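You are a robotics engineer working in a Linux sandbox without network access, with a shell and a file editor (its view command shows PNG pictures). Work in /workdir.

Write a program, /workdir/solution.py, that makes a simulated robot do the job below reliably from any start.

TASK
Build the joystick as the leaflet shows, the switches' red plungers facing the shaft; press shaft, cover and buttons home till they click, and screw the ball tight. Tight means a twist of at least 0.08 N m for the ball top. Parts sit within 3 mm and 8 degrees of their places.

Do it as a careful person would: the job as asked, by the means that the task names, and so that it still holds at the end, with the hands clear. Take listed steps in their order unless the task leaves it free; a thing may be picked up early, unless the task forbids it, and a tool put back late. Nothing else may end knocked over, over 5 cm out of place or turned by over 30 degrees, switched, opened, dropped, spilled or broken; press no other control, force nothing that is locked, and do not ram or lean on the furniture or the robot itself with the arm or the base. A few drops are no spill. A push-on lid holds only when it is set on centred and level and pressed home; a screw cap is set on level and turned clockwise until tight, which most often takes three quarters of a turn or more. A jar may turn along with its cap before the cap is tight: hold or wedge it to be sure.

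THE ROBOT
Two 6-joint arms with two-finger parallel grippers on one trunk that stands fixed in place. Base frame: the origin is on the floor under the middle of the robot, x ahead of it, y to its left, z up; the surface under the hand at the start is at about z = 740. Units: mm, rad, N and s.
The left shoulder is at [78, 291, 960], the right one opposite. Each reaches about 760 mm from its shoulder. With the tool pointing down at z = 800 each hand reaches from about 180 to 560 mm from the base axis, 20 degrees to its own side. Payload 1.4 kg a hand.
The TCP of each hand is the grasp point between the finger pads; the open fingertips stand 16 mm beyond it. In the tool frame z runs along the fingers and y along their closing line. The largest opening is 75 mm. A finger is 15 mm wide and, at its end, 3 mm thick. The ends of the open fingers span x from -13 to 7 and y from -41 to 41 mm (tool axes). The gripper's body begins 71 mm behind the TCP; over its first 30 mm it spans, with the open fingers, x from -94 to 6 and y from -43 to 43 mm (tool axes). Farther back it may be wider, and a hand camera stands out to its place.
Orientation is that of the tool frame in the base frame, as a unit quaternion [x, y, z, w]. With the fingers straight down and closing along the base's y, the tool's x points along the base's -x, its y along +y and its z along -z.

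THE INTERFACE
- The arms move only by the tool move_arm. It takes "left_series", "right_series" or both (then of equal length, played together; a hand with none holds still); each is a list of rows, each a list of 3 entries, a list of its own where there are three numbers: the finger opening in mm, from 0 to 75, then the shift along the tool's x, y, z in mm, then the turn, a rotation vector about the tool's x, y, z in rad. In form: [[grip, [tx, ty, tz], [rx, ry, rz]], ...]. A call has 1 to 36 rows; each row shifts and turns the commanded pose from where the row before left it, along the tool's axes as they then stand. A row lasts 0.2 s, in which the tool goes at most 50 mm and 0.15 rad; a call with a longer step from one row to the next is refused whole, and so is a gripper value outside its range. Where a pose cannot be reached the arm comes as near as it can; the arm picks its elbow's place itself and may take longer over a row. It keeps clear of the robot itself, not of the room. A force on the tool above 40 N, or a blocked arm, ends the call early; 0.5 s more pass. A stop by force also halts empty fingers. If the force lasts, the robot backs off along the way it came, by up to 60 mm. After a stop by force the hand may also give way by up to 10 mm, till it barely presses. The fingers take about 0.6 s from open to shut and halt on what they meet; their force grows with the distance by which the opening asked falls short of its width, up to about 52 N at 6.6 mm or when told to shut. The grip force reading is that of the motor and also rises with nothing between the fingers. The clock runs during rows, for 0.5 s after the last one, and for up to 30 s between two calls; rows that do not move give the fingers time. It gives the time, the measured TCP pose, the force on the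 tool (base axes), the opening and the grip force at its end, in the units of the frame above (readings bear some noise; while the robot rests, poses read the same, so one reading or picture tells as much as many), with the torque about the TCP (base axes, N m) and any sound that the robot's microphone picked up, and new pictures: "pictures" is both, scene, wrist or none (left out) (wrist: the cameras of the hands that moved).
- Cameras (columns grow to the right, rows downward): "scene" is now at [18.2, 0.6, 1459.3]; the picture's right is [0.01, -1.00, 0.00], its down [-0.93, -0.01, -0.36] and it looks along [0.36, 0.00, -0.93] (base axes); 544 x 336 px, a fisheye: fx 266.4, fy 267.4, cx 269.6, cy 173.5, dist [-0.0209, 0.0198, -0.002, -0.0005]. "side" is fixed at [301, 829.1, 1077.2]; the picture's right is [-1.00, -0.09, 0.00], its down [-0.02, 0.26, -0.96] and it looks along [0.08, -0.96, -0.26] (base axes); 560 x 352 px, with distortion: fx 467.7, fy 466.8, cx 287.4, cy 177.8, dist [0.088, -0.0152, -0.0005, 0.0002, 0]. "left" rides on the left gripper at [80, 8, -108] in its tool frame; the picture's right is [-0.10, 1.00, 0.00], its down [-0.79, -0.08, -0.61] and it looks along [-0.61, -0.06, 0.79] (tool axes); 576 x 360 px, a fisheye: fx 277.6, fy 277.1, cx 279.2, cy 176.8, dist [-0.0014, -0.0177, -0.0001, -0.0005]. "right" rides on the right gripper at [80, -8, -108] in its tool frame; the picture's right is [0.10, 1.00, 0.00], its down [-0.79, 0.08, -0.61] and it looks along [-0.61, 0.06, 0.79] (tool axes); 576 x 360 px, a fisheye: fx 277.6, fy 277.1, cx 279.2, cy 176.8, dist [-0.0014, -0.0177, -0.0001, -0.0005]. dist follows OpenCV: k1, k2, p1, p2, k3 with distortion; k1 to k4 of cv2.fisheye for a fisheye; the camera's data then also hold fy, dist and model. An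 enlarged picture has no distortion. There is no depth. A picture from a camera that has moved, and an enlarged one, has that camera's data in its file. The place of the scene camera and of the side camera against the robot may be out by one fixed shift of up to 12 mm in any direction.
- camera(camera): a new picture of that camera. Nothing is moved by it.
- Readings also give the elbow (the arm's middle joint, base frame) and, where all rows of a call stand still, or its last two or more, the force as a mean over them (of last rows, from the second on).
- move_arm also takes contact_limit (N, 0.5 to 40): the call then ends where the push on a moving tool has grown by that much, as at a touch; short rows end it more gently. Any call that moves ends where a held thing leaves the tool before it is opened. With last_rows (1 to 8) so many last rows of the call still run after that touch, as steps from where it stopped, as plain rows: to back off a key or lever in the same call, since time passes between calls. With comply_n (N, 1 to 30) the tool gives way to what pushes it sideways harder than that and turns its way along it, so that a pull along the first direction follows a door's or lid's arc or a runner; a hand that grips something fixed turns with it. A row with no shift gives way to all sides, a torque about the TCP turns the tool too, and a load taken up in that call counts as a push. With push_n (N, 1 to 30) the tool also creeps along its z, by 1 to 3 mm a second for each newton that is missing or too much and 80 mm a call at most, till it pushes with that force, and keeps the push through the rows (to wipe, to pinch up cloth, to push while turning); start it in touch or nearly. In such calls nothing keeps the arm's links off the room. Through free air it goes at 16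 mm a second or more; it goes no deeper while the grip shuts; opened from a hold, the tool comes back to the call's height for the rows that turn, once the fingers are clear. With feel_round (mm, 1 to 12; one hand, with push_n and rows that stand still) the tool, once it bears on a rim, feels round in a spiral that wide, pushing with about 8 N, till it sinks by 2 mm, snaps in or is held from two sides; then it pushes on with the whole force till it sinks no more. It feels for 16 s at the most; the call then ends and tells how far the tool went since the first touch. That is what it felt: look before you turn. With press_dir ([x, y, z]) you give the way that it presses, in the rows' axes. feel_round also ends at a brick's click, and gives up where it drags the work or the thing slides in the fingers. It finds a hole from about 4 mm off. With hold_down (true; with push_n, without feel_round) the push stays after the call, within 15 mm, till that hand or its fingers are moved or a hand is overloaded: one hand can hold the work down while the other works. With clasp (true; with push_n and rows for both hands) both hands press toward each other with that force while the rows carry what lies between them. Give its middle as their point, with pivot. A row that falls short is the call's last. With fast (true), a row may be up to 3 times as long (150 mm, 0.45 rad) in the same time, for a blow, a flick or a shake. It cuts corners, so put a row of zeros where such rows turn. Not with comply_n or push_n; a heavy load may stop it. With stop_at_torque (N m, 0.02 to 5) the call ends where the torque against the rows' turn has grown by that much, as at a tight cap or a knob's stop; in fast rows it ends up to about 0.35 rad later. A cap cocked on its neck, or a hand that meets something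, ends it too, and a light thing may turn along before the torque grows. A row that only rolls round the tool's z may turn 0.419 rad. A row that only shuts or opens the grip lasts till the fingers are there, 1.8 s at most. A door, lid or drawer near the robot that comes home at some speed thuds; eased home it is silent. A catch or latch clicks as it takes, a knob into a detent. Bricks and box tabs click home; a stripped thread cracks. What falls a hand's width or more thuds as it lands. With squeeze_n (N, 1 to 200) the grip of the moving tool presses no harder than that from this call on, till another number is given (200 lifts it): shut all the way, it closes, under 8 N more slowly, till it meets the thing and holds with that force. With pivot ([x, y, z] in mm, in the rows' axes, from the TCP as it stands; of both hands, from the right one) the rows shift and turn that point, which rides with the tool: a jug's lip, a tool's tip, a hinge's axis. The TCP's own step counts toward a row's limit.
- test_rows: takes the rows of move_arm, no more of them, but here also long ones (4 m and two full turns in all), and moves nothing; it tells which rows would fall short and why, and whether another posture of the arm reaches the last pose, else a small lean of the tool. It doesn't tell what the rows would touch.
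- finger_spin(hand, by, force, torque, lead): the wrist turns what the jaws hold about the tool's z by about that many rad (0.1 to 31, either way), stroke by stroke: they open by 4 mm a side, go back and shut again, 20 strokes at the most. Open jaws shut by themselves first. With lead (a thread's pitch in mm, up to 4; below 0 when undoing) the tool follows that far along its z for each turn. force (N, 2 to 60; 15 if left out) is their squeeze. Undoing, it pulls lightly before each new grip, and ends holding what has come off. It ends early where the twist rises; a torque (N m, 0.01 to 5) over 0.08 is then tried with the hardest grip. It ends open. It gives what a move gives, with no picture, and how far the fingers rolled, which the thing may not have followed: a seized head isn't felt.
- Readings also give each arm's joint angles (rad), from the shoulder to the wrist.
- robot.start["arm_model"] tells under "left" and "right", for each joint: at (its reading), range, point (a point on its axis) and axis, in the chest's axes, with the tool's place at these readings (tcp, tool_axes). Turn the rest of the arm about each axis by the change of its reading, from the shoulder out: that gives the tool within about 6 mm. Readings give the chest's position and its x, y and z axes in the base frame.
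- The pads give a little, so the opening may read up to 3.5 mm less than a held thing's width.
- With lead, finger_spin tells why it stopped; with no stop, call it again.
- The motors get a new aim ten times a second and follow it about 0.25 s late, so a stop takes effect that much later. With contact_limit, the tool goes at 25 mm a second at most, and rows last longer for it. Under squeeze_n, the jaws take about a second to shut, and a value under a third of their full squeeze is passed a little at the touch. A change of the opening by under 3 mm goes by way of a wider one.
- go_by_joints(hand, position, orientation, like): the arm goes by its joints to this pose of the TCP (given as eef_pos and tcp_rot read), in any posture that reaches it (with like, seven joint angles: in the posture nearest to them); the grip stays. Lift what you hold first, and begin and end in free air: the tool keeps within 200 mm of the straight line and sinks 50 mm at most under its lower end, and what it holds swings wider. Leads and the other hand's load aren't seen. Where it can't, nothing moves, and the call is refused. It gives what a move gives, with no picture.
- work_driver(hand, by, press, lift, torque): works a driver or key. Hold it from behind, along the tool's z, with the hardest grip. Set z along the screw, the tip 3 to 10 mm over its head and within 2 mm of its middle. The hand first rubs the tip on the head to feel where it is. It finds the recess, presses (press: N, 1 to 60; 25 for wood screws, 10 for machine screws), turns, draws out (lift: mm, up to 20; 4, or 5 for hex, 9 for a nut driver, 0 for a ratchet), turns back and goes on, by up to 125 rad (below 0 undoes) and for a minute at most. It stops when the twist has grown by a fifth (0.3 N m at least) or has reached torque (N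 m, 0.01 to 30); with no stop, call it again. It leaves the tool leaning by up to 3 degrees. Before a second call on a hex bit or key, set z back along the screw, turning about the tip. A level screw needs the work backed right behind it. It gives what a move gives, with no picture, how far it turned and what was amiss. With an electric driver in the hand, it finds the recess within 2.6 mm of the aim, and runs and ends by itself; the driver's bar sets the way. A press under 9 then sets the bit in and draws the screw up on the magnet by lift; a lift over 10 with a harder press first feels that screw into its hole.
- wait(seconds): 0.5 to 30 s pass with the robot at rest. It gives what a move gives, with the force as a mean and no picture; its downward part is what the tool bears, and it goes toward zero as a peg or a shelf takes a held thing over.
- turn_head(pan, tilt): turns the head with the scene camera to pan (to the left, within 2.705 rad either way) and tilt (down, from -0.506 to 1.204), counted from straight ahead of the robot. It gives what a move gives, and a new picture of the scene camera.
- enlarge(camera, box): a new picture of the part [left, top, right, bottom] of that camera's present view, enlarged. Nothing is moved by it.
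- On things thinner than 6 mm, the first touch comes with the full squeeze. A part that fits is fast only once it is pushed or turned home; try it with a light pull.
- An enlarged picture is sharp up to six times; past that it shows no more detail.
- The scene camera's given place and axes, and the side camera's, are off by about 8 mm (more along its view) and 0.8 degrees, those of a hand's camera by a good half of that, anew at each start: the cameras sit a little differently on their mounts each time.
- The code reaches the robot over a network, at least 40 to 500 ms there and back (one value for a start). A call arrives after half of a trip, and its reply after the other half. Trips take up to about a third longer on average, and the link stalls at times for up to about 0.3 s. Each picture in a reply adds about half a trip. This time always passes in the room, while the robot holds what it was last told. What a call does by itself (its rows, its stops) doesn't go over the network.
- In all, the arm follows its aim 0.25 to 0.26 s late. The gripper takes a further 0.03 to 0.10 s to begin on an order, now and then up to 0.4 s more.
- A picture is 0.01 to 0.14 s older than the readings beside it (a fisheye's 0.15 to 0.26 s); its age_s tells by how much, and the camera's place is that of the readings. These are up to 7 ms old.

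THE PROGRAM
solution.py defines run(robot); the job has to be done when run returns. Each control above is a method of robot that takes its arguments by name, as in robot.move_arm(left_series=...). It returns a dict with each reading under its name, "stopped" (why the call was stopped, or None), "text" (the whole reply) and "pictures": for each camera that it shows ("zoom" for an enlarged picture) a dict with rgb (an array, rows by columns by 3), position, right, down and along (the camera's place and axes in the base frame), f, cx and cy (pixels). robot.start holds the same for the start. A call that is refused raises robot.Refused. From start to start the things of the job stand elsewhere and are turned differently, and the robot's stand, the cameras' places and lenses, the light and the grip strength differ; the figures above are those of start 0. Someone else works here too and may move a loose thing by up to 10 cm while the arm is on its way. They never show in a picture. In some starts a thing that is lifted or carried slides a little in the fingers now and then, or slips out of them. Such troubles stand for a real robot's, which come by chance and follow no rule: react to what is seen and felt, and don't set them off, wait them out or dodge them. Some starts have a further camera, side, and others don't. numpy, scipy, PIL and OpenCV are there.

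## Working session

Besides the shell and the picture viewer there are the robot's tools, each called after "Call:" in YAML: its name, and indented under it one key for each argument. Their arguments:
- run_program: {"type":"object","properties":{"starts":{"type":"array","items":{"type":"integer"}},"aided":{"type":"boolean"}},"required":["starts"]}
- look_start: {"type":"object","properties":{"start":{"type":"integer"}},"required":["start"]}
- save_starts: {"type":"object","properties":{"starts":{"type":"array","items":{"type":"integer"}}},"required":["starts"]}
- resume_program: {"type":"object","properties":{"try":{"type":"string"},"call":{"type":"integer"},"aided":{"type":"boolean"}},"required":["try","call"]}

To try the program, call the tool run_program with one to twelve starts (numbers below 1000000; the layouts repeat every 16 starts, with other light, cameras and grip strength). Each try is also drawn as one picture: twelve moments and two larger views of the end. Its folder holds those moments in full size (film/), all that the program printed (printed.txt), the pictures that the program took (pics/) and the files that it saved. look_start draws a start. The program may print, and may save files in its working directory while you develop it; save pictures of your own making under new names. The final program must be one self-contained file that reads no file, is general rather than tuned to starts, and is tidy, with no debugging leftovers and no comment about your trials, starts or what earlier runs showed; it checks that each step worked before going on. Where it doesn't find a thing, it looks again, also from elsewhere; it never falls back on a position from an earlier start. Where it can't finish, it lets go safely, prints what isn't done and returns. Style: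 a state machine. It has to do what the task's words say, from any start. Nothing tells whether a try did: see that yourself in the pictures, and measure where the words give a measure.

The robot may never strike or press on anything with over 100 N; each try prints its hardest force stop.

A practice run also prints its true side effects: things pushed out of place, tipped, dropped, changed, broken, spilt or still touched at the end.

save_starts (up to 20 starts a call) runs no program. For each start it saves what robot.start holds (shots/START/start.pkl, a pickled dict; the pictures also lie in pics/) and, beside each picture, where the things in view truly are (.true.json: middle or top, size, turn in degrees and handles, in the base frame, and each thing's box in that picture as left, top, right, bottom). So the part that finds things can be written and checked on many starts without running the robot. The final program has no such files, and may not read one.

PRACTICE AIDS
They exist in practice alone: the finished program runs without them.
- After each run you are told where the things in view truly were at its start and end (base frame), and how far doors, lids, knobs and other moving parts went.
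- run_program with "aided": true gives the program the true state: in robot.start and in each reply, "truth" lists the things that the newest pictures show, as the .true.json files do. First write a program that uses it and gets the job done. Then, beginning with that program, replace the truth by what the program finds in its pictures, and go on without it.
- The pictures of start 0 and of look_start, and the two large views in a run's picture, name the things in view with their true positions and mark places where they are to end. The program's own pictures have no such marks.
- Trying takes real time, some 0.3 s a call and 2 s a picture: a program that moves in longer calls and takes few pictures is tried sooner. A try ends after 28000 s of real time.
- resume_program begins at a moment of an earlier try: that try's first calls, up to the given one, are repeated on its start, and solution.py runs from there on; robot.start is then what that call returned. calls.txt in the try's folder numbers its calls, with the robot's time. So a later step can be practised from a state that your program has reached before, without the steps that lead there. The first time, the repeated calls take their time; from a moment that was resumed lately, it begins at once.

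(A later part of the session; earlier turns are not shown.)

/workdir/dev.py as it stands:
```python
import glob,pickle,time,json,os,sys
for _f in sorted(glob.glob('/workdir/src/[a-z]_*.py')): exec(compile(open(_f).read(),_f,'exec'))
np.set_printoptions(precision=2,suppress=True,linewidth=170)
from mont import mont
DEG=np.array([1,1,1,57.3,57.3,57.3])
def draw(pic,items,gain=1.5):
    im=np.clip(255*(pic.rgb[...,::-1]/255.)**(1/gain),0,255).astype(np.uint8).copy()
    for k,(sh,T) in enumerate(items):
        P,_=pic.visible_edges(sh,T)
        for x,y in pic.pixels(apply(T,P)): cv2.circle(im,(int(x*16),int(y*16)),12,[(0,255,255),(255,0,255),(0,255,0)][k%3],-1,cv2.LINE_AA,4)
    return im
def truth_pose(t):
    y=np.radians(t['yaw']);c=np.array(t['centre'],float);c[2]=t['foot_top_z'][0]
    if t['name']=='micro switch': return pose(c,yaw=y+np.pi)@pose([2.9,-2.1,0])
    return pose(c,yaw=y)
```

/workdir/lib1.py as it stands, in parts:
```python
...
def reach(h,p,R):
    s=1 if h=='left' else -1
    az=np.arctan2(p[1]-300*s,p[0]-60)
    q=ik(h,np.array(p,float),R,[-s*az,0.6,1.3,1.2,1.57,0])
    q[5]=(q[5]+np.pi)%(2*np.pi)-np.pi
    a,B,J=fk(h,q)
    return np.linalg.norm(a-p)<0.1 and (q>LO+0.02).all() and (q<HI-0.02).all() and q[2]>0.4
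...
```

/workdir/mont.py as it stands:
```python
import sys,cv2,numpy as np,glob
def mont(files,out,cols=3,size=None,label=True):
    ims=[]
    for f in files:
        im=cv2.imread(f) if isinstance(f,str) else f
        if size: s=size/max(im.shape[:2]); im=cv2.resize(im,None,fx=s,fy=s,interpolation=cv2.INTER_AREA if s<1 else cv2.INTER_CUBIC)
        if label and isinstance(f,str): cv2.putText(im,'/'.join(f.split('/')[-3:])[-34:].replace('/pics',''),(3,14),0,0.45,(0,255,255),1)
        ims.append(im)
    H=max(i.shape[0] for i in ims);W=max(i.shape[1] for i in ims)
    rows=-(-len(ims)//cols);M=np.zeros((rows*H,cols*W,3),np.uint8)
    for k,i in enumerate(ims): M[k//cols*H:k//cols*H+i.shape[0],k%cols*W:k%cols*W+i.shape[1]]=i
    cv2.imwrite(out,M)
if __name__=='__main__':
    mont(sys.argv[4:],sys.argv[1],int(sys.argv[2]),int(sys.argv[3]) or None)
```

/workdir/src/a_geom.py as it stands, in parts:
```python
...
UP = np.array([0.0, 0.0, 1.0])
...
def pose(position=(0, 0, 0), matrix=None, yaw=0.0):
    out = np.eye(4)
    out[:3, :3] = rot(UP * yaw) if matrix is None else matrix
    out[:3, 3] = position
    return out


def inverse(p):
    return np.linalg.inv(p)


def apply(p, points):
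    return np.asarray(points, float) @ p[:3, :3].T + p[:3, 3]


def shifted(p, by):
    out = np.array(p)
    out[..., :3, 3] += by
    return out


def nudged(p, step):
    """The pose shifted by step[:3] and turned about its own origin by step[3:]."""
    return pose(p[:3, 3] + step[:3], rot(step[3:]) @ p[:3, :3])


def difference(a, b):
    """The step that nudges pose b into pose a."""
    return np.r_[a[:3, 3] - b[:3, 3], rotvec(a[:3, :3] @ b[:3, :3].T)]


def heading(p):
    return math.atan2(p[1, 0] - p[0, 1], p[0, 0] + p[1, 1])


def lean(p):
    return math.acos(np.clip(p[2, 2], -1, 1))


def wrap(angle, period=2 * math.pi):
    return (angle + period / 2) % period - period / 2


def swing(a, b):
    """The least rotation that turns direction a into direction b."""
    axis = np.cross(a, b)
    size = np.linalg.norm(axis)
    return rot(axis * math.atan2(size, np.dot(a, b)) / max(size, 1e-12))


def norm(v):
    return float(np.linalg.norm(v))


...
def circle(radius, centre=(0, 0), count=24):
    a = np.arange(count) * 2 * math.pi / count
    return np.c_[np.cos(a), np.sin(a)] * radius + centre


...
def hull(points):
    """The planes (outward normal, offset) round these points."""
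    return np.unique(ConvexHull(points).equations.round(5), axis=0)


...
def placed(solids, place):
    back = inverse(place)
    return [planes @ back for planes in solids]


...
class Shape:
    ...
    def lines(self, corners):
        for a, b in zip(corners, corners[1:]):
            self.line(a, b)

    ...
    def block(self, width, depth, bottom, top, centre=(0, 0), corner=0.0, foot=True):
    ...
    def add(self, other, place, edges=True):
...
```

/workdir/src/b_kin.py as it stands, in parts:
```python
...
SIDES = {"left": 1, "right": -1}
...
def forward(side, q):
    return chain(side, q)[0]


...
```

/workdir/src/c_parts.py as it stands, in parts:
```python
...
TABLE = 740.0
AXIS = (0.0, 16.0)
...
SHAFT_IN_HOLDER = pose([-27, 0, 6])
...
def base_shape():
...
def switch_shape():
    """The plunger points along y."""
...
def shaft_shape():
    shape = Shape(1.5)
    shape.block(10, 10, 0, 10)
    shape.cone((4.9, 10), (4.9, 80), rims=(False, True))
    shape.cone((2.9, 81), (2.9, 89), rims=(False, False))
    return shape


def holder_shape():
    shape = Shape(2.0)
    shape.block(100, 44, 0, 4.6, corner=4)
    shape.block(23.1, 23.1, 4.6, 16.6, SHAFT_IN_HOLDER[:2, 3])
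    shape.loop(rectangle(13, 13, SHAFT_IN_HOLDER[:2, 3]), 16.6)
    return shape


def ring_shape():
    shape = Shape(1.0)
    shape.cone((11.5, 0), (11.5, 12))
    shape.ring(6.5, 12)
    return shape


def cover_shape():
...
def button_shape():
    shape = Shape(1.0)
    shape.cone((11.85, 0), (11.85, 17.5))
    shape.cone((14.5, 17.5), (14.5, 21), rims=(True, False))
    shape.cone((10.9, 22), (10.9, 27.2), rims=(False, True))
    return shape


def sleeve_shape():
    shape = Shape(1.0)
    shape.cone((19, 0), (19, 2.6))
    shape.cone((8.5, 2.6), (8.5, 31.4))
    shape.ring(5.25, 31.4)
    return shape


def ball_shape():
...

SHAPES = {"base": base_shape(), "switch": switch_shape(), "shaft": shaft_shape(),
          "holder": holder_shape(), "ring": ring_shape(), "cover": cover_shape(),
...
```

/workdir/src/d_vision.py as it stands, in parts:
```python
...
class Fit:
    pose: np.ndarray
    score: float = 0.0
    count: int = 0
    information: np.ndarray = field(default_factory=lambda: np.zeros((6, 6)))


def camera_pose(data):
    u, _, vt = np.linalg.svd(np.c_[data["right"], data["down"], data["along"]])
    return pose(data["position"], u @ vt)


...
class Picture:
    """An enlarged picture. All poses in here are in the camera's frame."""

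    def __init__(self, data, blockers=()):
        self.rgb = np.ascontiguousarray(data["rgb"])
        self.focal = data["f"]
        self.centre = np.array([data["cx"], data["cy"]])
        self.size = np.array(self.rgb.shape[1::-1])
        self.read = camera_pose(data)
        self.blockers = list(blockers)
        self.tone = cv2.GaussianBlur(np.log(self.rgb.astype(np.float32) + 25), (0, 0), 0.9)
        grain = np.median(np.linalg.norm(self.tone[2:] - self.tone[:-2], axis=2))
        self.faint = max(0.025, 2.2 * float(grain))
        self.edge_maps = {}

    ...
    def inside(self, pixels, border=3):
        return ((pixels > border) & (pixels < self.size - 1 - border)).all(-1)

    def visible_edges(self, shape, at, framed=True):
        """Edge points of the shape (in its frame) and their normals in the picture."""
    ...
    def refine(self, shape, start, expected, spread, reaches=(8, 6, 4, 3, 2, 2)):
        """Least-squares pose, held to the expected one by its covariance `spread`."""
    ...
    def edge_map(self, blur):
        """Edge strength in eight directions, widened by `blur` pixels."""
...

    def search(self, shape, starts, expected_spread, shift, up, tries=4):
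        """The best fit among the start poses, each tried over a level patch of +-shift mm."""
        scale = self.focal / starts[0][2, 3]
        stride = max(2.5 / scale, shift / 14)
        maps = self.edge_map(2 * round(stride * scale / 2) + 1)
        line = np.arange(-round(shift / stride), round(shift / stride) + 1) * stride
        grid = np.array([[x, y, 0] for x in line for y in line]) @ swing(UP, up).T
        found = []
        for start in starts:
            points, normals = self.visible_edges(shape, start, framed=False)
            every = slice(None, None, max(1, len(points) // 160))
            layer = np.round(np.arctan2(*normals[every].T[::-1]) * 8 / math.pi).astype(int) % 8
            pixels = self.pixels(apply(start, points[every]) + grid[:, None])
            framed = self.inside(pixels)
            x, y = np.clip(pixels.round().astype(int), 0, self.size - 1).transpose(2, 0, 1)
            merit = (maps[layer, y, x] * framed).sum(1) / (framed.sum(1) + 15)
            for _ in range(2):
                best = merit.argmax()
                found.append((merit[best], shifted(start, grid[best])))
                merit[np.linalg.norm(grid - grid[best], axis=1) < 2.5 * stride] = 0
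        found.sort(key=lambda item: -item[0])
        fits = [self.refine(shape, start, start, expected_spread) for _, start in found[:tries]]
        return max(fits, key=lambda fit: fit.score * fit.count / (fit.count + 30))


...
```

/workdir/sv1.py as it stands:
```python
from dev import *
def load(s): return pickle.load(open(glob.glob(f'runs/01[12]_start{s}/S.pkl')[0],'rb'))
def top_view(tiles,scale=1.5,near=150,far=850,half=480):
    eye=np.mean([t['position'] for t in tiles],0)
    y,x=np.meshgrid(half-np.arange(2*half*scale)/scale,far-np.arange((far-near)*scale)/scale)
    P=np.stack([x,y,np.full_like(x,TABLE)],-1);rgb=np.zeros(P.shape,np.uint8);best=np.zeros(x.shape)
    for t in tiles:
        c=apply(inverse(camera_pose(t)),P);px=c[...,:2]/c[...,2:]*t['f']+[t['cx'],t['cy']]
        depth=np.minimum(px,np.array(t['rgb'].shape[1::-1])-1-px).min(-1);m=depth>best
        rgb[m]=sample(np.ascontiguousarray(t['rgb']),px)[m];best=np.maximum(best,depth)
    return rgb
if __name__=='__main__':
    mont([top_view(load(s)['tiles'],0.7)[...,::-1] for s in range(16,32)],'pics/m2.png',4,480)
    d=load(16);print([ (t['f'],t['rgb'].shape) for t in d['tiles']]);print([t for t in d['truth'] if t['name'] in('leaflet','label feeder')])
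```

View /workdir/pics/m2.png

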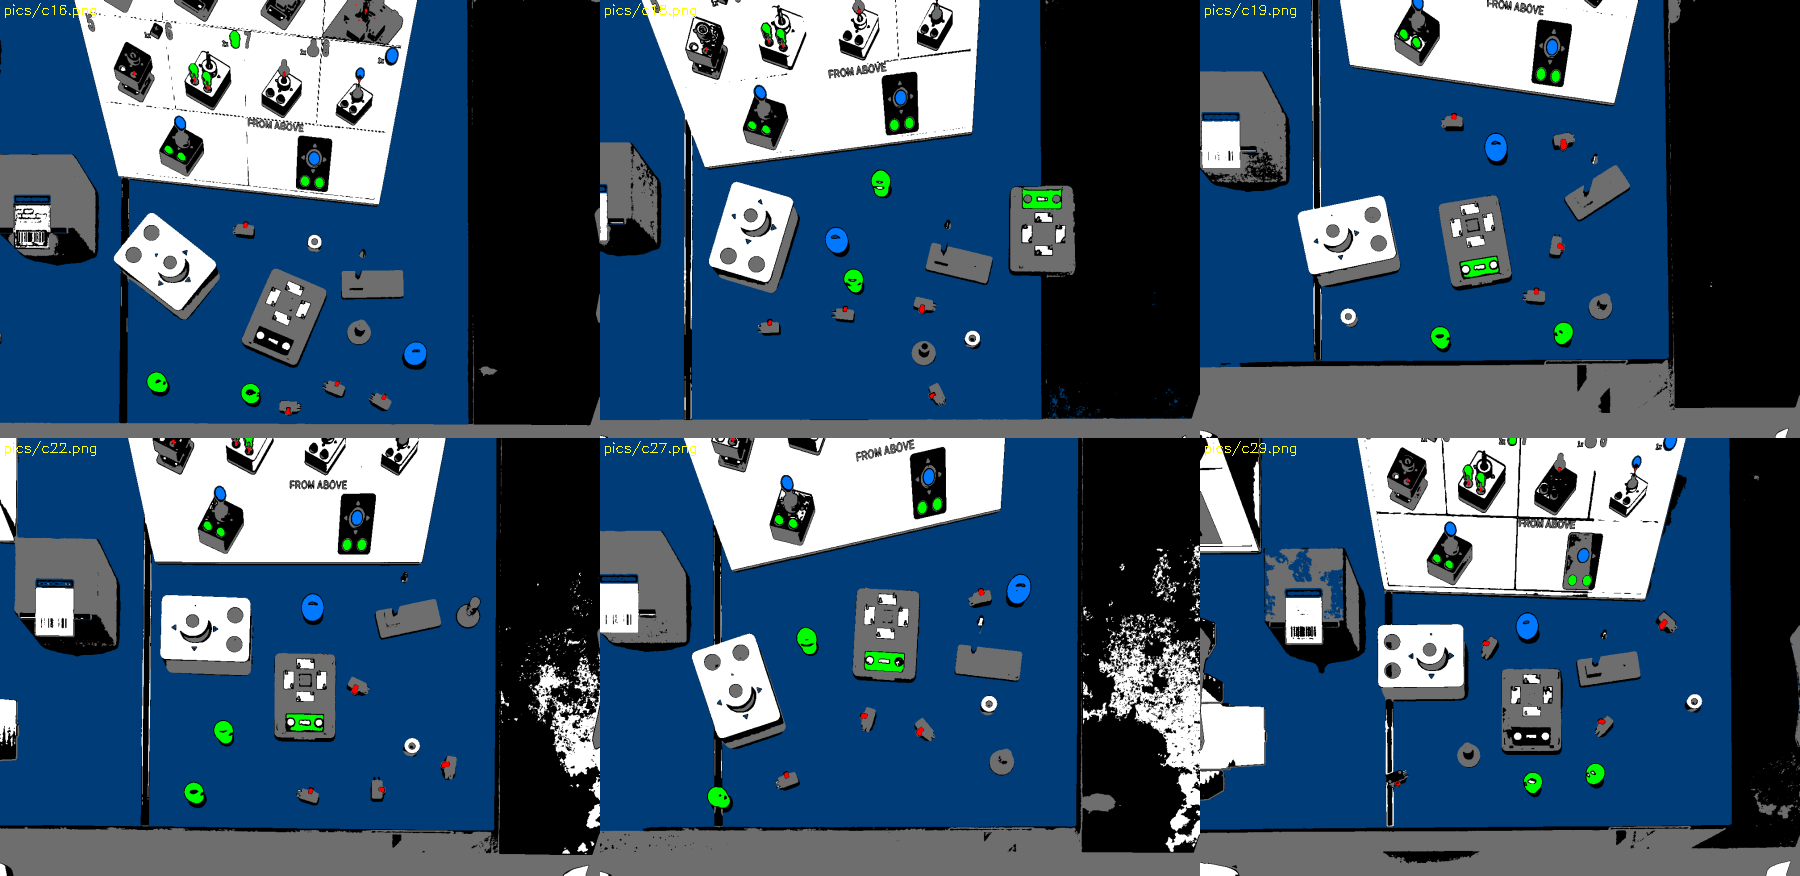

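View /workdir/pics/m3.png

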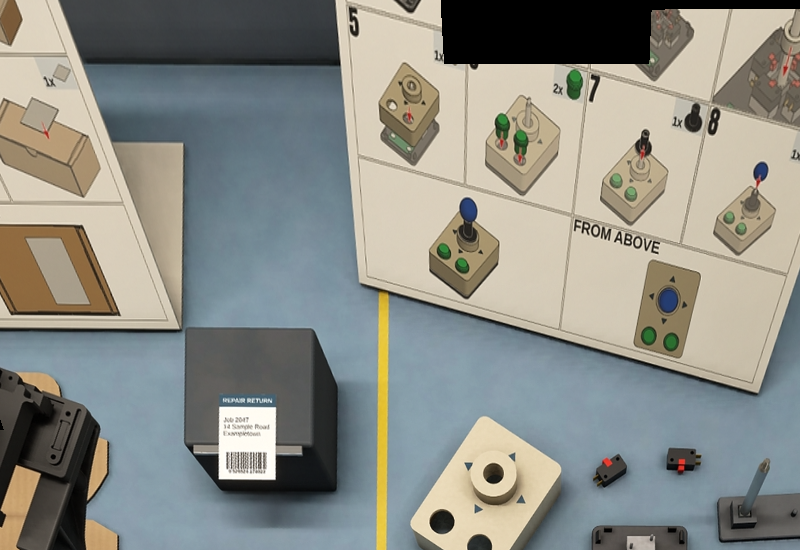

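```bash
cd /workdir && python3 - <<'EOF'
s=open('src/c_parts.py').read()
s=s[:s.index('SHAPES = {')]
s+='''def leaflet_shape():
    shape = Shape(6.0)
    corners = np.array([[-210, 90, 265], [-210, -94, 3], [210, -94, 3], [210, 90, 265]], float)
    shape.lines(corners)
    shape.solids.append(hull(np.r_[corners, corners + [0, 6, -3]]))
    return shape


def feeder_shape():
    shape = Shape(4.0)
    shape.block(120, 104, 0, 74, corner=4)
    return shape


@dataclass
class Hold:
    """A way to hold a part: between which point, how wide, the camera facing which ways."""
    point: tuple
    width: float
    yaws: tuple = tuple(np.arange(24) * math.pi / 12)
    cost: float = 0.0


@dataclass
class Kind:
    name: str
    shape: Shape
    colour: str  # of the patch that gives it away in a view from above
    patch: tuple  # that patch's radius and height, and how far off the middle it may lie
    period: float = 2 * math.pi  # it looks the same when turned by this; 0 for a round thing
    holds: tuple = ()
    margin: float = 3.0


ALONG_X, ALONG_Y = (0, math.pi), (math.pi / 2, -math.pi / 2)
LEAFLET = Kind("leaflet", leaflet_shape(), "light", (100, 80, 130), margin=14)
FEEDER = Kind("label feeder", feeder_shape(), "dark", (55, 50, 50), math.pi, margin=25)
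HOLDER = Kind("holder", holder_shape(), "dark", (22, 4, 35))
BASE = Kind("base", base_shape(), "dark", (50, 10, 35), holds=(
    Hold((0, -9, 21), 28, ALONG_Y), Hold((0, 41, 21), 28, ALONG_Y, 0.6),
    Hold((25, 16, 21), 28, ALONG_X, 0.5), Hold((-25, 16, 21), 28, ALONG_X, 0.5)))
COVER = Kind("cover", cover_shape(), "light", (48, 34, 28), holds=(Hold((*AXIS, 43), 43.8),))
SWITCH = Kind("switch", switch_shape(), "red", (4, 9, 12), holds=(
    Hold((0, 2.1, 8), 20.2, ALONG_X), Hold((-2.9, 0, 8), 33.8, ALONG_Y, 0.5)))
SHAFT = Kind("shaft", shaft_shape(), "dark", (5, 5, 45), math.pi / 2, (Hold((0, 0, 66), 9.8),))
RING = Kind("ring", ring_shape(), "light", (11, 12, 8), 0, (Hold((0, 0, 8.5), 23),))
BUTTON = Kind("button", button_shape(), "green", (14, 20, 8), 0, (Hold((0, 0, 28), 21.8),))
SLEEVE = Kind("sleeve", sleeve_shape(), "dark", (18, 5, 10), 0, (Hold((0, 0, 22), 17),))
BALL = Kind("ball", ball_shape(), "blue", (16, 16, 8), 0, (Hold((0, 0, 15), 34),))
KIT = [LEAFLET, COVER, BASE, FEEDER, HOLDER, BALL, *[BUTTON] * 2, *[SWITCH] * 4, RING, SLEEVE,
       SHAFT]
'''
open('src/c_parts.py','w').write(s)

s=open('src/d_vision.py').read()
s=s.replace('''    information: np.ndarray = field(default_factory=lambda: np.zeros((6, 6)))

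''','''    information: np.ndarray = field(default_factory=lambda: np.zeros((6, 6)))

    @property
    def merit(self):
        return self.score * self.count / (self.count + 15)

''')
s=s.replace('''    def __init__(self, data, blockers=()):
        self.rgb = np.ascontiguousarray(data["rgb"])
        self.focal = data["f"]
        self.centre = np.array([data["cx"], data["cy"]])
        self.size = np.array(self.rgb.shape[1::-1])
        self.read = camera_pose(data)
        self.blockers = list(blockers)
''','''    def __init__(self, data):
        self.rgb = np.ascontiguousarray(data["rgb"])
        self.focal = data["f"]
        self.centre = np.array([data["cx"], data["cy"]])
        self.size = np.array(self.rgb.shape[1::-1])
        self.read = camera_pose(data)
        self.blockers = []
''')
s=s[:s.index('    def search(')]
s+='''    def search(self, shape, expected, spread, up, period=2 * math.pi, tries=4):
        """The best fit within `spread` of the expected pose, sliding and turning about `up`."""
        level = swing(UP, up)
        basis = np.kron(np.eye(2), level)
        doubt = np.sqrt(np.diag(basis.T @ spread @ basis))
        distance, scale = norm(expected[:3, 3]), self.focal / expected[2, 3]
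        radius = np.linalg.norm(shape.skin, axis=1).max()
        shift = 2.5 * doubt[:2].max() + doubt[2]
        stride = max(2.5 / scale, shift / 14)
        maps = self.edge_map(2 * round(stride * scale / 2) + 1)
        grid = np.array([[x, y, 0] for x in ladder(shift, stride) for y in ladder(shift, stride)])
        grid = grid @ level.T
        found = []
        for turn in ladder(min(2.5 * doubt[5], period / 2), min(1.5 * stride / radius, 0.15)):
            for farther in ladder(2 * doubt[2] / distance, 1.5 * stride / radius):
                start = nudged(expected, np.r_[expected[:3, 3] * farther, up * turn])
                points, normals = self.visible_edges(shape, start, framed=False)
                every = slice(None, None, max(1, len(points) // 160))
                layer = np.round(np.arctan2(*normals[every].T[::-1]) * 8 / math.pi).astype(int)
                pixels = self.pixels(apply(start, points[every]) + grid[:, None])
                framed = self.inside(pixels)
                x, y = np.clip(pixels.round().astype(int), 0, self.size - 1).transpose(2, 0, 1)
                merit = (maps[layer % 8, y, x] * framed).sum(1) / (framed.sum(1) + 15)
                for _ in range(2):
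                    best = merit.argmax()
                    found.append((merit[best], shifted(start, grid[best]), turn))
                    merit[np.linalg.norm(grid - grid[best], axis=1) < 2.5 * stride] = 0
        found.sort(key=lambda item: -item[0])
        fits = [self.refine(shape, start, nudged(expected, np.r_[0, 0, 0, up * turn]), spread)
                for _, start, turn in found[:tries]]
        return max(fits, key=lambda fit: fit.merit)


def ladder(limit, step):
    count = round(limit / step)
    return np.arange(-count, count + 1) * step


def spread_of(frame, shift, turn):
    """A pose covariance from deviations along and about the axes of a frame."""
    basis = np.kron(np.eye(2), frame[:3, :3])
    return basis @ np.diag(np.r_[shift, turn].astype(float) ** 2) @ basis.T


def lens(focal, cx, cy):
    return np.array([[focal, 0, cx], [0, focal, cy], [0, 0, 1]])


def zoom_box(whole, direction, angle):
    """The box in a fisheye picture round a direction (camera axes), `angle` to each side."""
    off = math.hypot(*direction[:2]) + 1e-9
    middle = whole["f"] * direction[:2] / off * math.atan2(off, direction[2])
    half = int(np.clip(whole["f"] * angle, 48, 150))
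    limit = np.array(whole["rgb"].shape[1::-1]) - 1 - half
    x, y = np.clip(middle + [whole["cx"], whole["cy"]], half, limit).astype(int).tolist()
    return [x - half, y - half, x + half, y + half]


def top_view(tiles, scale=1.4, xs=(150, 860), ys=(-450, 520)):
    """Enlarged scene pictures joined into one that looks straight down on the bench."""
    eye = np.array(tiles[0]["position"])
    data = {"position": eye, "right": [0, -1, 0], "down": [-1, 0, 0], "along": [0, 0, -1],
            "f": scale * (eye[2] - TABLE), "cx": scale * (ys[1] - eye[1]),
            "cy": scale * (xs[1] - eye[0])}
    size = (round(scale * (ys[1] - ys[0])), round(scale * (xs[1] - xs[0])))
    rays = camera_pose(data)[:3, :3] @ inverse(lens(data["f"], data["cx"], data["cy"]))
    total, weights = np.zeros((*size[::-1], 3), np.float32), np.zeros(size[::-1], np.float32)
    for tile in tiles:
        warp = inverse(lens(tile["f"], tile["cx"], tile["cy"]) @ camera_pose(tile)[:3, :3].T @ rays)
        inner = np.pad(np.ones(np.subtract(tile["rgb"].shape[:2], 4), np.uint8), 2)
        weight = cv2.warpPerspective(cv2.distanceTransform(inner, cv2.DIST_L1, 3), warp, size) ** 2
        rgb = cv2.warpPerspective(tile["rgb"].astype(np.float32), warp, size)
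        both = (weight > 1) & (weights > 1)
        if both.sum() > 500:
            rgb *= np.median((total[both] / weights[both, None] + 1) / (rgb[both] + 1), axis=0)
        total += rgb * weight[..., None]
        weights += weight
    data["rgb"] = total / (weights[..., None] + 1e-6)
    return Picture(data)


def colour_masks(picture):
    """Which pixels have which colour, judged against the blue mat that fills the middle."""
    tone = np.log(cv2.GaussianBlur(picture.rgb.astype(np.float32), (0, 0), 1.0) + 8)
    rows, columns = tone.shape[:2]
    middle = tone[rows // 3:rows * 5 // 6:3, columns // 4:columns * 3 // 4:3]
    red, green, blue = np.moveaxis(tone - np.median(middle.reshape(-1, 3), 0), 2, 0)
    warm, leafy = red - blue, green - (red + blue) / 2
    return {"mat": (abs(warm) < 0.16) & (abs(leafy) < 0.1) & (abs(green) < 0.6),
            "light": (green > 0.05) & (warm > 0.2) & (warm < 1.1) & (abs(leafy) < 0.17),
            "dark": (green < -0.25) & (warm > 0.12) & (abs(leafy) < 0.2),
            "green": (leafy > 0.35) & (warm < 0.8),
            "blue": warm < -0.45,
            "red": (warm > 0.7) & (leafy < -0.1)}


def patches(mask, radius, allowed, count):
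    """The pixels where the mask best makes a patch of this radius with little round it."""
    inner, outer = (cv2.blur(mask.astype(np.float32), (2 * round(radius * k) + 1,) * 2)
                    for k in (0.8, 1.6))
    response = (inner - 0.8 * (4 * outer - inner) / 3) * allowed
    for _ in range(count):
        y, x = np.unravel_index(response.argmax(), response.shape)
        if response[y, x] < 0.08:
            return
        yield np.array([x, y])
        cv2.circle(response, (int(x), int(y)), round(2 * radius + 8), 0, -1)
'''
open('src/d_vision.py','w').write(s)
EOF
cat > src/e_world.py <<'EOF'
# ----------------------------------------------------------------------------
# The world: one Kalman filter over the things' poses and the errors of arms and cameras
# ----------------------------------------------------------------------------

GOOD_FIT = 0.55
MOUNT_DOUBT = [3.5, 3.5, 5, 0.007, 0.007, 0.007]
ARM_DOUBT = [0.012, 0.02, 0.02, 0.025, 0.025, 0.07, 0.015, 0.015]  # six offsets, two sags
SCENE_DOUBT = [9, 9, 9, 0.012, 0.012, 0.012]


class Thing:
    """A thing on the bench. One that sits in another has a seat in its host's frame."""

    def __init__(self, kind, block):
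        self.kind, self.block = kind, block
        self.pose = self.host = self.seat = None
        self.riders = []

    @property
    def place(self):
        return self.pose if self.host is None else self.host.pose @ self.seat

    @property
    def shape(self):
        if not self.riders:
            return self.kind.shape
        shape = Shape(self.kind.shape.spacing).add(self.kind.shape, pose())
        for rider in self.riders:
            shape.add(rider.kind.shape, rider.seat)
        shape.skin = np.concatenate(
            [self.kind.shape.skin] + [apply(r.seat, r.kind.shape.skin) for r in self.riders])
        return shape

    def sit(self, host, seat):
        self.lose()
        self.host, self.seat = host, seat
        host.riders.append(self)

    def lose(self):
        if self.host:
            self.host.riders.remove(self)
        self.pose = self.host = self.seat = None


@dataclass
class View:
    """A picture, with the joint readings and the camera's nominal pose on its carrier."""
    camera: str
    picture: Picture
    mount: np.ndarray
    joints: np.ndarray = None


class World:
    def __init__(self):
        doubts = {"left": MOUNT_DOUBT + ARM_DOUBT, "right": MOUNT_DOUBT + ARM_DOUBT,
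                  "scene": SCENE_DOUBT, **{k: [1] * 6 for k in range(len(KIT))}}
        ends = np.cumsum([len(doubt) for doubt in doubts.values()])
        self.blocks = {key: slice(end - len(doubts[key]), end) for key, end in zip(doubts, ends)}
        self.covariance = np.diag(np.concatenate(list(doubts.values())) ** 2)
        self.trims = {camera: np.zeros(len(doubts[camera])) for camera in [*SIDES, "scene"]}
        self.things = [Thing(kind, self.blocks[k]) for k, kind in enumerate(KIT)]
        self.bench = None

    def all(self, kind):
        return [thing for thing in self.things if thing.kind is kind]

    def the(self, kind):
        return self.all(kind)[0]

    def standing(self):
        return [thing for thing in self.things if thing.pose is not None]

    def joint_errors(self, hand, q, trim=None):
        """True minus read joint angles; shoulder and elbow sag with the arm's reach."""
        trim = self.trims[hand] if trim is None else trim
        fore = np.sin(q[..., 1] + q[..., 2])
        errors = np.zeros_like(q) + trim[6:12]
        errors[..., 1] += trim[12] * (np.sin(q[..., 1]) + fore - 1.2)
        errors[..., 2] += trim[13] * (fore - 0.7)
        return errors

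    def camera(self, view, trim=None):
        trim = self.trims[view.camera] if trim is None else trim
        mount = nudged(view.mount, trim[:6])
        if view.joints is None:
            return mount
        errors = self.joint_errors(view.camera, view.joints, trim)
        return forward(SIDES[view.camera], view.joints + errors) @ mount

    def put(self, thing, at, shift, turn):
        """Believe the thing to stand there, give or take so much sideways and in yaw."""
        thing.lose()
        thing.pose = at
        self.covariance[thing.block] = self.covariance[:, thing.block] = 0
        doubt = np.array([shift, shift, 0.4, 0.004, 0.004, turn if thing.kind.period else 0.01])
        self.covariance[thing.block, thing.block] = np.diag(doubt ** 2)

    def doubt(self, thing, shift, turn):
        more = np.array([shift, shift, 0.1, 0.001, 0.001, turn if thing.kind.period else 0])
        self.covariance[thing.block, thing.block] += np.diag(more ** 2)

    def expect(self, view, thing):
        """The thing's pose in the camera (None: the tool's), its slopes and its covariance."""
        def seen(trim):
            if thing is None:
                return inverse(nudged(view.mount, trim[:6]))
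            return inverse(self.camera(view, trim)) @ thing.pose

        trim = self.trims[view.camera]
        expected = seen(trim)
        slopes = np.zeros((6, len(self.covariance)))
        slopes[:, self.blocks[view.camera]] = np.transpose(
            [difference(seen(trim + step), expected) / 1e-4 for step in np.eye(len(trim)) * 1e-4])
        wobble = np.array([0.15] * 3 + [0.002] * 3)
        if thing is not None:
            slopes[:, thing.block] = np.kron(np.eye(2), self.camera(view)[:3, :3].T)
            wobble = np.array([0.7] * 3 + [0.003] * 3) * (2 if view.joints is None else 1)
        return expected, slopes, slopes @ self.covariance @ slopes.T + np.diag(wobble ** 2)

    def find(self, view, thing):
        expected, _, spread = self.expect(view, thing)
        up = self.camera(view)[2, :3]
        period = thing.kind.period if lean(thing.pose) < 0.3 else 2 * math.pi
        return view.picture.search(thing.shape, expected, spread, up, period)

    def learn(self, view, thing, shape, fit):
        """Take a fit into the filter; returns the pose as this very picture has it."""
        if thing is not None:
            turn = heading(self.camera(view) @ fit.pose @ inverse(thing.pose))
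            if abs(turn) > 0.15:
                thing.pose = nudged(thing.pose, np.r_[0, 0, 0, UP * turn])
        expected, slopes, spread = self.expect(view, thing)
        fit = view.picture.refine(shape, fit.pose, expected, spread, (3, 2, 2))
        gain = self.covariance @ slopes.T
        step = gain @ np.linalg.solve(spread, difference(fit.pose, expected))
        weight = np.linalg.solve(np.eye(6) + fit.information @ spread, fit.information)
        self.covariance -= gain @ (weight + weight.T) / 2 @ gain.T
        for camera, trim in self.trims.items():
            trim += step[self.blocks[camera]]
        for other in self.standing():
            other.pose = nudged(other.pose, step[other.block])
        return self.camera(view) @ fit.pose

    def solids_near(self, thing, reach=170):
        return [planes for other in self.standing()
                if other is not thing and other.kind.holds + tuple(other.riders)
                and norm(other.pose[:3, 3] - thing.pose[:3, 3]) < reach
                for planes in placed(other.shape.solids, other.pose)]

    def survey(self, picture):
        """Check the known things in a view from above, then look for the missing ones."""
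        view = View("scene", picture, picture.read)
        masks = colour_masks(picture)
        pieces, labels, stats, _ = cv2.connectedComponentsWithStats(masks["mat"].astype(np.uint8))
        large = np.flatnonzero(stats[:, cv2.CC_STAT_AREA] > 0.15 * masks["mat"].sum())
        rim = cv2.convexHull(cv2.findNonZero(np.isin(labels, large[large > 0]).astype(np.uint8)))
        allowed = cv2.dilate(cv2.fillConvexPoly(np.zeros(labels.shape, np.uint8), rim, 1),
                             np.ones((61, 61), np.uint8))
        free = np.ones_like(allowed)

        def accept(thing, fit):
            self.learn(view, thing, thing.shape, fit)
            shape = thing.kind.shape
            pixels = picture.pixels(apply(fit.pose, shape.skin)).astype(np.int32)
            outline = cv2.convexHull(pixels)
            cv2.polylines(cv2.fillConvexPoly(free, outline, 0), [outline], True, 0, 5)
            picture.blockers += placed(thing.shape.solids, fit.pose) if thing.riders else []

        lost = {}
        for thing in self.standing():
            fit = self.find(view, thing)
            if fit.score > GOOD_FIT:
                accept(thing, fit)
            else:
                lost[thing], thing.pose = thing.pose, None
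        for thing in self.things:
            if thing.pose is not None or thing.host or thing.kind is SHAFT:
                continue
            radius, height, slack = thing.kind.patch
            scale = picture.focal / (picture.read[2, 3] - TABLE - height)
            options = []
            for pixel in patches(masks[thing.kind.colour] * free, radius * scale, allowed, 4):
                at = pose([*self.on_level(view, pixel, TABLE + height)[:2], TABLE],
                          yaw=-math.pi / 2)
                doubt = (slack / 2.5, 0.15 if thing.kind in (LEAFLET, FEEDER) else 3)
                self.put(thing, at, *doubt)
                options.append((self.find(view, thing), at, doubt))
                if options[-1][0].score > 0.8:
                    break
            thing.pose = None
            fit, at, doubt = max(options, key=lambda o: o[0].merit, default=(Fit(None), 0, 0))
            if fit.score > (GOOD_FIT if thing.kind.holds else 0.4):
                self.put(thing, at, *doubt)
                accept(thing, fit)
        self.bench = np.array([self.on_level(view, pixel, TABLE)[:2] for pixel in rim[:, 0]])

    def on_level(self, view, pixel, height):
        camera = self.camera(view)
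        ray = camera[:3, :3] @ np.r_[(pixel - view.picture.centre) / view.picture.focal, 1]
        return camera[:3, 3] + ray * (height - camera[2, 3]) / ray[2]
EOF
cat > sv2.py <<'EOF'
import sv1
from dev import *
NAMES={'joystick base':BASE,'micro switch':SWITCH,'actuator ring':RING,'dust sleeve':SLEEVE,'joystick cover':COVER,'fire button':BUTTON,'ball top':BALL,'parts holder':HOLDER,'leaflet':LEAFLET,'label feeder':FEEDER}
ims=[]
for s in map(int,sys.argv[1:]):
    d=sv1.load(s);t0=time.time();p=top_view(d['tiles']);w=World();w.the(SHAFT).sit(w.the(HOLDER),SHAFT_IN_HOLDER)
    sc={};old=w.learn
    def learn(view,thing,shape,fit): sc[thing]=fit.score;return old(view,thing,shape,fit)
    w.learn=learn;w.survey(p);o=f'{s} {time.time()-t0:.0f}s'
    for t in w.things:
        if t.kind is SHAFT: continue
        if t.pose is None: o+=f' NO-{t.kind.name}';continue
        c=[truth_pose(x) for x in d['truth'] if NAMES.get(x['name']) is t.kind]
        o+=f' {t.kind.name[:3]} {sc[t]:.2f}'
        if c:
            T=min(c,key=lambda T:norm(T[:3,3]-t.pose[:3,3]));e=norm(T[:3,3]-t.pose[:3,3]);a=abs(wrap(heading(T)-heading(t.pose)))*57 if t.kind.period else 0
            if e>20 or a>6: o+=f'(!{e:.0f},{a:.0f})'
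    print(o);v=View('scene',p,p.read);p.blockers=[]
    ims.append(draw(p,[(t.shape,inverse(w.camera(v))@t.pose) for t in w.standing()],1.2))
pickle.dump(ims,open(f'/tmp/ims{sys.argv[1]}.pkl','wb'))
EOF
export OMP_NUM_THREADS=1 OPENBLAS_NUM_THREADS=1; (python3 sv2.py 16 17 18 19 20 21 22 23 > /tmp/a.txt 2>&1 &  python3 sv2.py 24 25 26 27 28 29 30 31 > /tmp/b.txt 2>&1; wait); cat /tmp/a.txt /tmp/b.txt
```

```text
16 78s lea 0.81(!242,1) NO-cover bas 0.78 lab 0.65 hol 0.95 bal 1.00 but 0.92 but 0.76 swi 0.91 swi 0.84 swi 0.92 swi 0.93 rin 0.73 sle 0.92
17 59s lea 0.76 cov 0.81 bas 0.86 lab 0.63 hol 0.90 bal 0.85 but 0.91 but 0.77 swi 0.89 swi 0.94 swi 0.90 swi 0.87 rin 0.78 sle 0.89
18 62s lea 0.92 cov 0.93 bas 0.84 lab 0.60 hol 0.88 bal 0.94 but 0.75 but 0.70 swi 0.96 swi 0.91 swi 0.89 swi 0.77 rin 0.68 sle 0.92
19 62s lea 0.71 cov 0.88 bas 0.87 lab 0.69 hol 0.93 bal 0.92(!22,0) but 0.88 but 0.84 swi 0.92 swi 0.90(!23,1) swi 0.95 swi 0.90(!23,2) rin 0.57 sle 0.84
20 64s lea 0.68 NO-cover bas 0.91(!37,0) lab 0.84(!349,7) hol 0.91(!37,1) bal 0.92(!36,0) but 0.74(!36,0) NO-button swi 0.85(!35,0) swi 0.80(!34,0) swi 0.88(!34,0) swi 0.94(!38,2) rin 0.64(!35,0) sle 0.87(!37,0)
21 63s lea 0.90 cov 0.96(!22,2) bas 0.86 lab 0.67(!30,1) hol 0.94 bal 1.00 but 0.82(!20,0) but 0.80(!20,0) swi 0.89 swi 0.92 swi 0.83 swi 0.93 rin 0.66(!810,0) sle 0.91
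22 62s lea 0.93 cov 0.85 bas 0.90 lab 0.62(!25,1) hol 0.94 bal 0.95 but 0.91 but 0.70 swi 0.94 swi 0.88 swi 0.83 swi 0.94 rin 0.67 sle 0.88
23 63s lea 0.98 cov 0.96 bas 0.86 lab 0.60 hol 0.90 bal 0.99 but 0.84 but 0.74 swi 0.91 swi 0.98 swi 0.85 swi 0.90 rin 0.56 sle 0.96
24 77s lea 0.88 cov 0.89 bas 0.90 lab 0.71 hol 0.94 bal 0.93 but 0.83 but 0.74 swi 0.86 swi 0.94 swi 0.87 swi 0.89 rin 0.79 sle 0.91
25 55s lea 0.86(!34,0) cov 0.95(!29,0) bas 0.87(!30,0) lab 0.73(!28,1) hol 0.95(!30,0) bal 0.96(!27,0) but 0.76(!27,0) but 0.72(!28,0) swi 0.92(!28,0) swi 0.94(!27,0) swi 0.90(!30,1) swi 0.94(!28,0) rin 0.74(!30,0) sle 0.91(!29,0)
26 90s lea 0.67 cov 0.85 bas 0.80(!23,2) lab 0.57 hol 0.78 bal 0.97(!27,0) but 0.83(!25,0) but 0.81 swi 0.84(!30,2) swi 0.93(!24,2) swi 0.93(!25,2) swi 0.87(!21,2) rin 0.71(!28,0) sle 0.91(!27,0)
27 65s lea 0.97 cov 0.92 bas 0.91 lab 0.69 hol 0.92 bal 1.00 but 0.85 but 0.84 swi 0.89 swi 0.94 swi 0.93 swi 0.86 NO-ring sle 0.88
28 43s lea 0.95 cov 0.89 bas 0.89 lab 0.77 hol 0.91 bal 0.93 but 0.80 but 0.70 swi 0.91 swi 0.95 swi 0.87 swi 0.92 rin 0.75 sle 0.93
29 66s lea 0.84 cov 0.88 bas 0.88 lab 0.54 hol 0.93 bal 0.92 but 0.86(!21,0) but 0.76 swi 0.91 swi 0.96 swi 0.86 swi 0.93 NO-ring sle 0.95
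30 54s lea 0.84 cov 0.93 bas 0.89 lab 0.56 hol 0.91 bal 0.93 but 0.91 but 0.79 swi 0.89 swi 0.85 swi 0.79 swi 0.77 rin 0.69 sle 0.85
31 56s lea 0.85(!140,0) NO-cover bas 0.89 lab 0.53 hol 0.90 bal 0.96 but 0.76 but 0.75 swi 0.90 swi 0.87 swi 0.93 swi 0.94 NO-ring sle 0.93
```

```bash
cd /workdir && export OMP_NUM_THREADS=1 OPENBLAS_NUM_THREADS=1; python3 - <<'EOF'
from dev import *
a=pickle.load(open('/tmp/ims16.pkl','rb'))+pickle.load(open('/tmp/ims24.pkl','rb'))
mont([a[s-16] for s in(16,20,21,27,29,31)],'pics/m2.png',3,620)
EOF
python3 -m cProfile -s tottime sv2.py 28 | head -22
```

```text
28 42s lea 0.95 cov 0.89 bas 0.89 lab 0.77 hol 0.91 bal 0.93 but 0.80 but 0.70 swi 0.91 swi 0.95 swi 0.87 swi 0.92 rin 0.75 sle 0.93
         1809674 function calls (1795016 primitive calls) in 43.270 seconds

   Ordered by: internal time

   ncalls  tottime  percall  cumtime  percall filename:lineno(function)
       24    6.833    0.285   39.389    1.641 d_vision.py:116(search)
    27079    6.766    0.000    6.766    0.000 {method 'reduce' of 'numpy.ufunc' objects}
     4510    5.808    0.001    5.808    0.001 d_vision.py:44(pixels)
    86407    3.348    0.000    3.348    0.000 {built-in method numpy.array}
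    27261    2.765    0.000    5.077    0.000 _linalg.py:2623(norm)
       24    2.111    0.088   11.632    0.485 d_vision.py:102(edge_map)
     2664    1.893    0.001    3.610    0.001 a_geom.py:117(hidden)
     1872    1.866    0.001    1.888    0.001 _methods.py:98(_clip)
     1332    1.616    0.001    4.236    0.003 d_vision.py:47(inside)
       12    1.019    0.085    1.400    0.117 d_vision.py:105(<genexpr>)
     7360    0.965    0.000    0.965    0.000 {method 'astype' of 'numpy.ndarray' objects}
     1398    0.781    0.001    1.829    0.001 a_geom.py:214(edges)
     1707    0.590    0.000    0.590    0.000 {method 'round' of 'numpy.ndarray' objects}
        1    0.435    0.435    1.356    1.356 d_vision.py:174(top_view)
       28    0.417    0.015    0.417    0.015 {blur}
        8    0.381    0.048    0.381    0.048 {Sobel}
```

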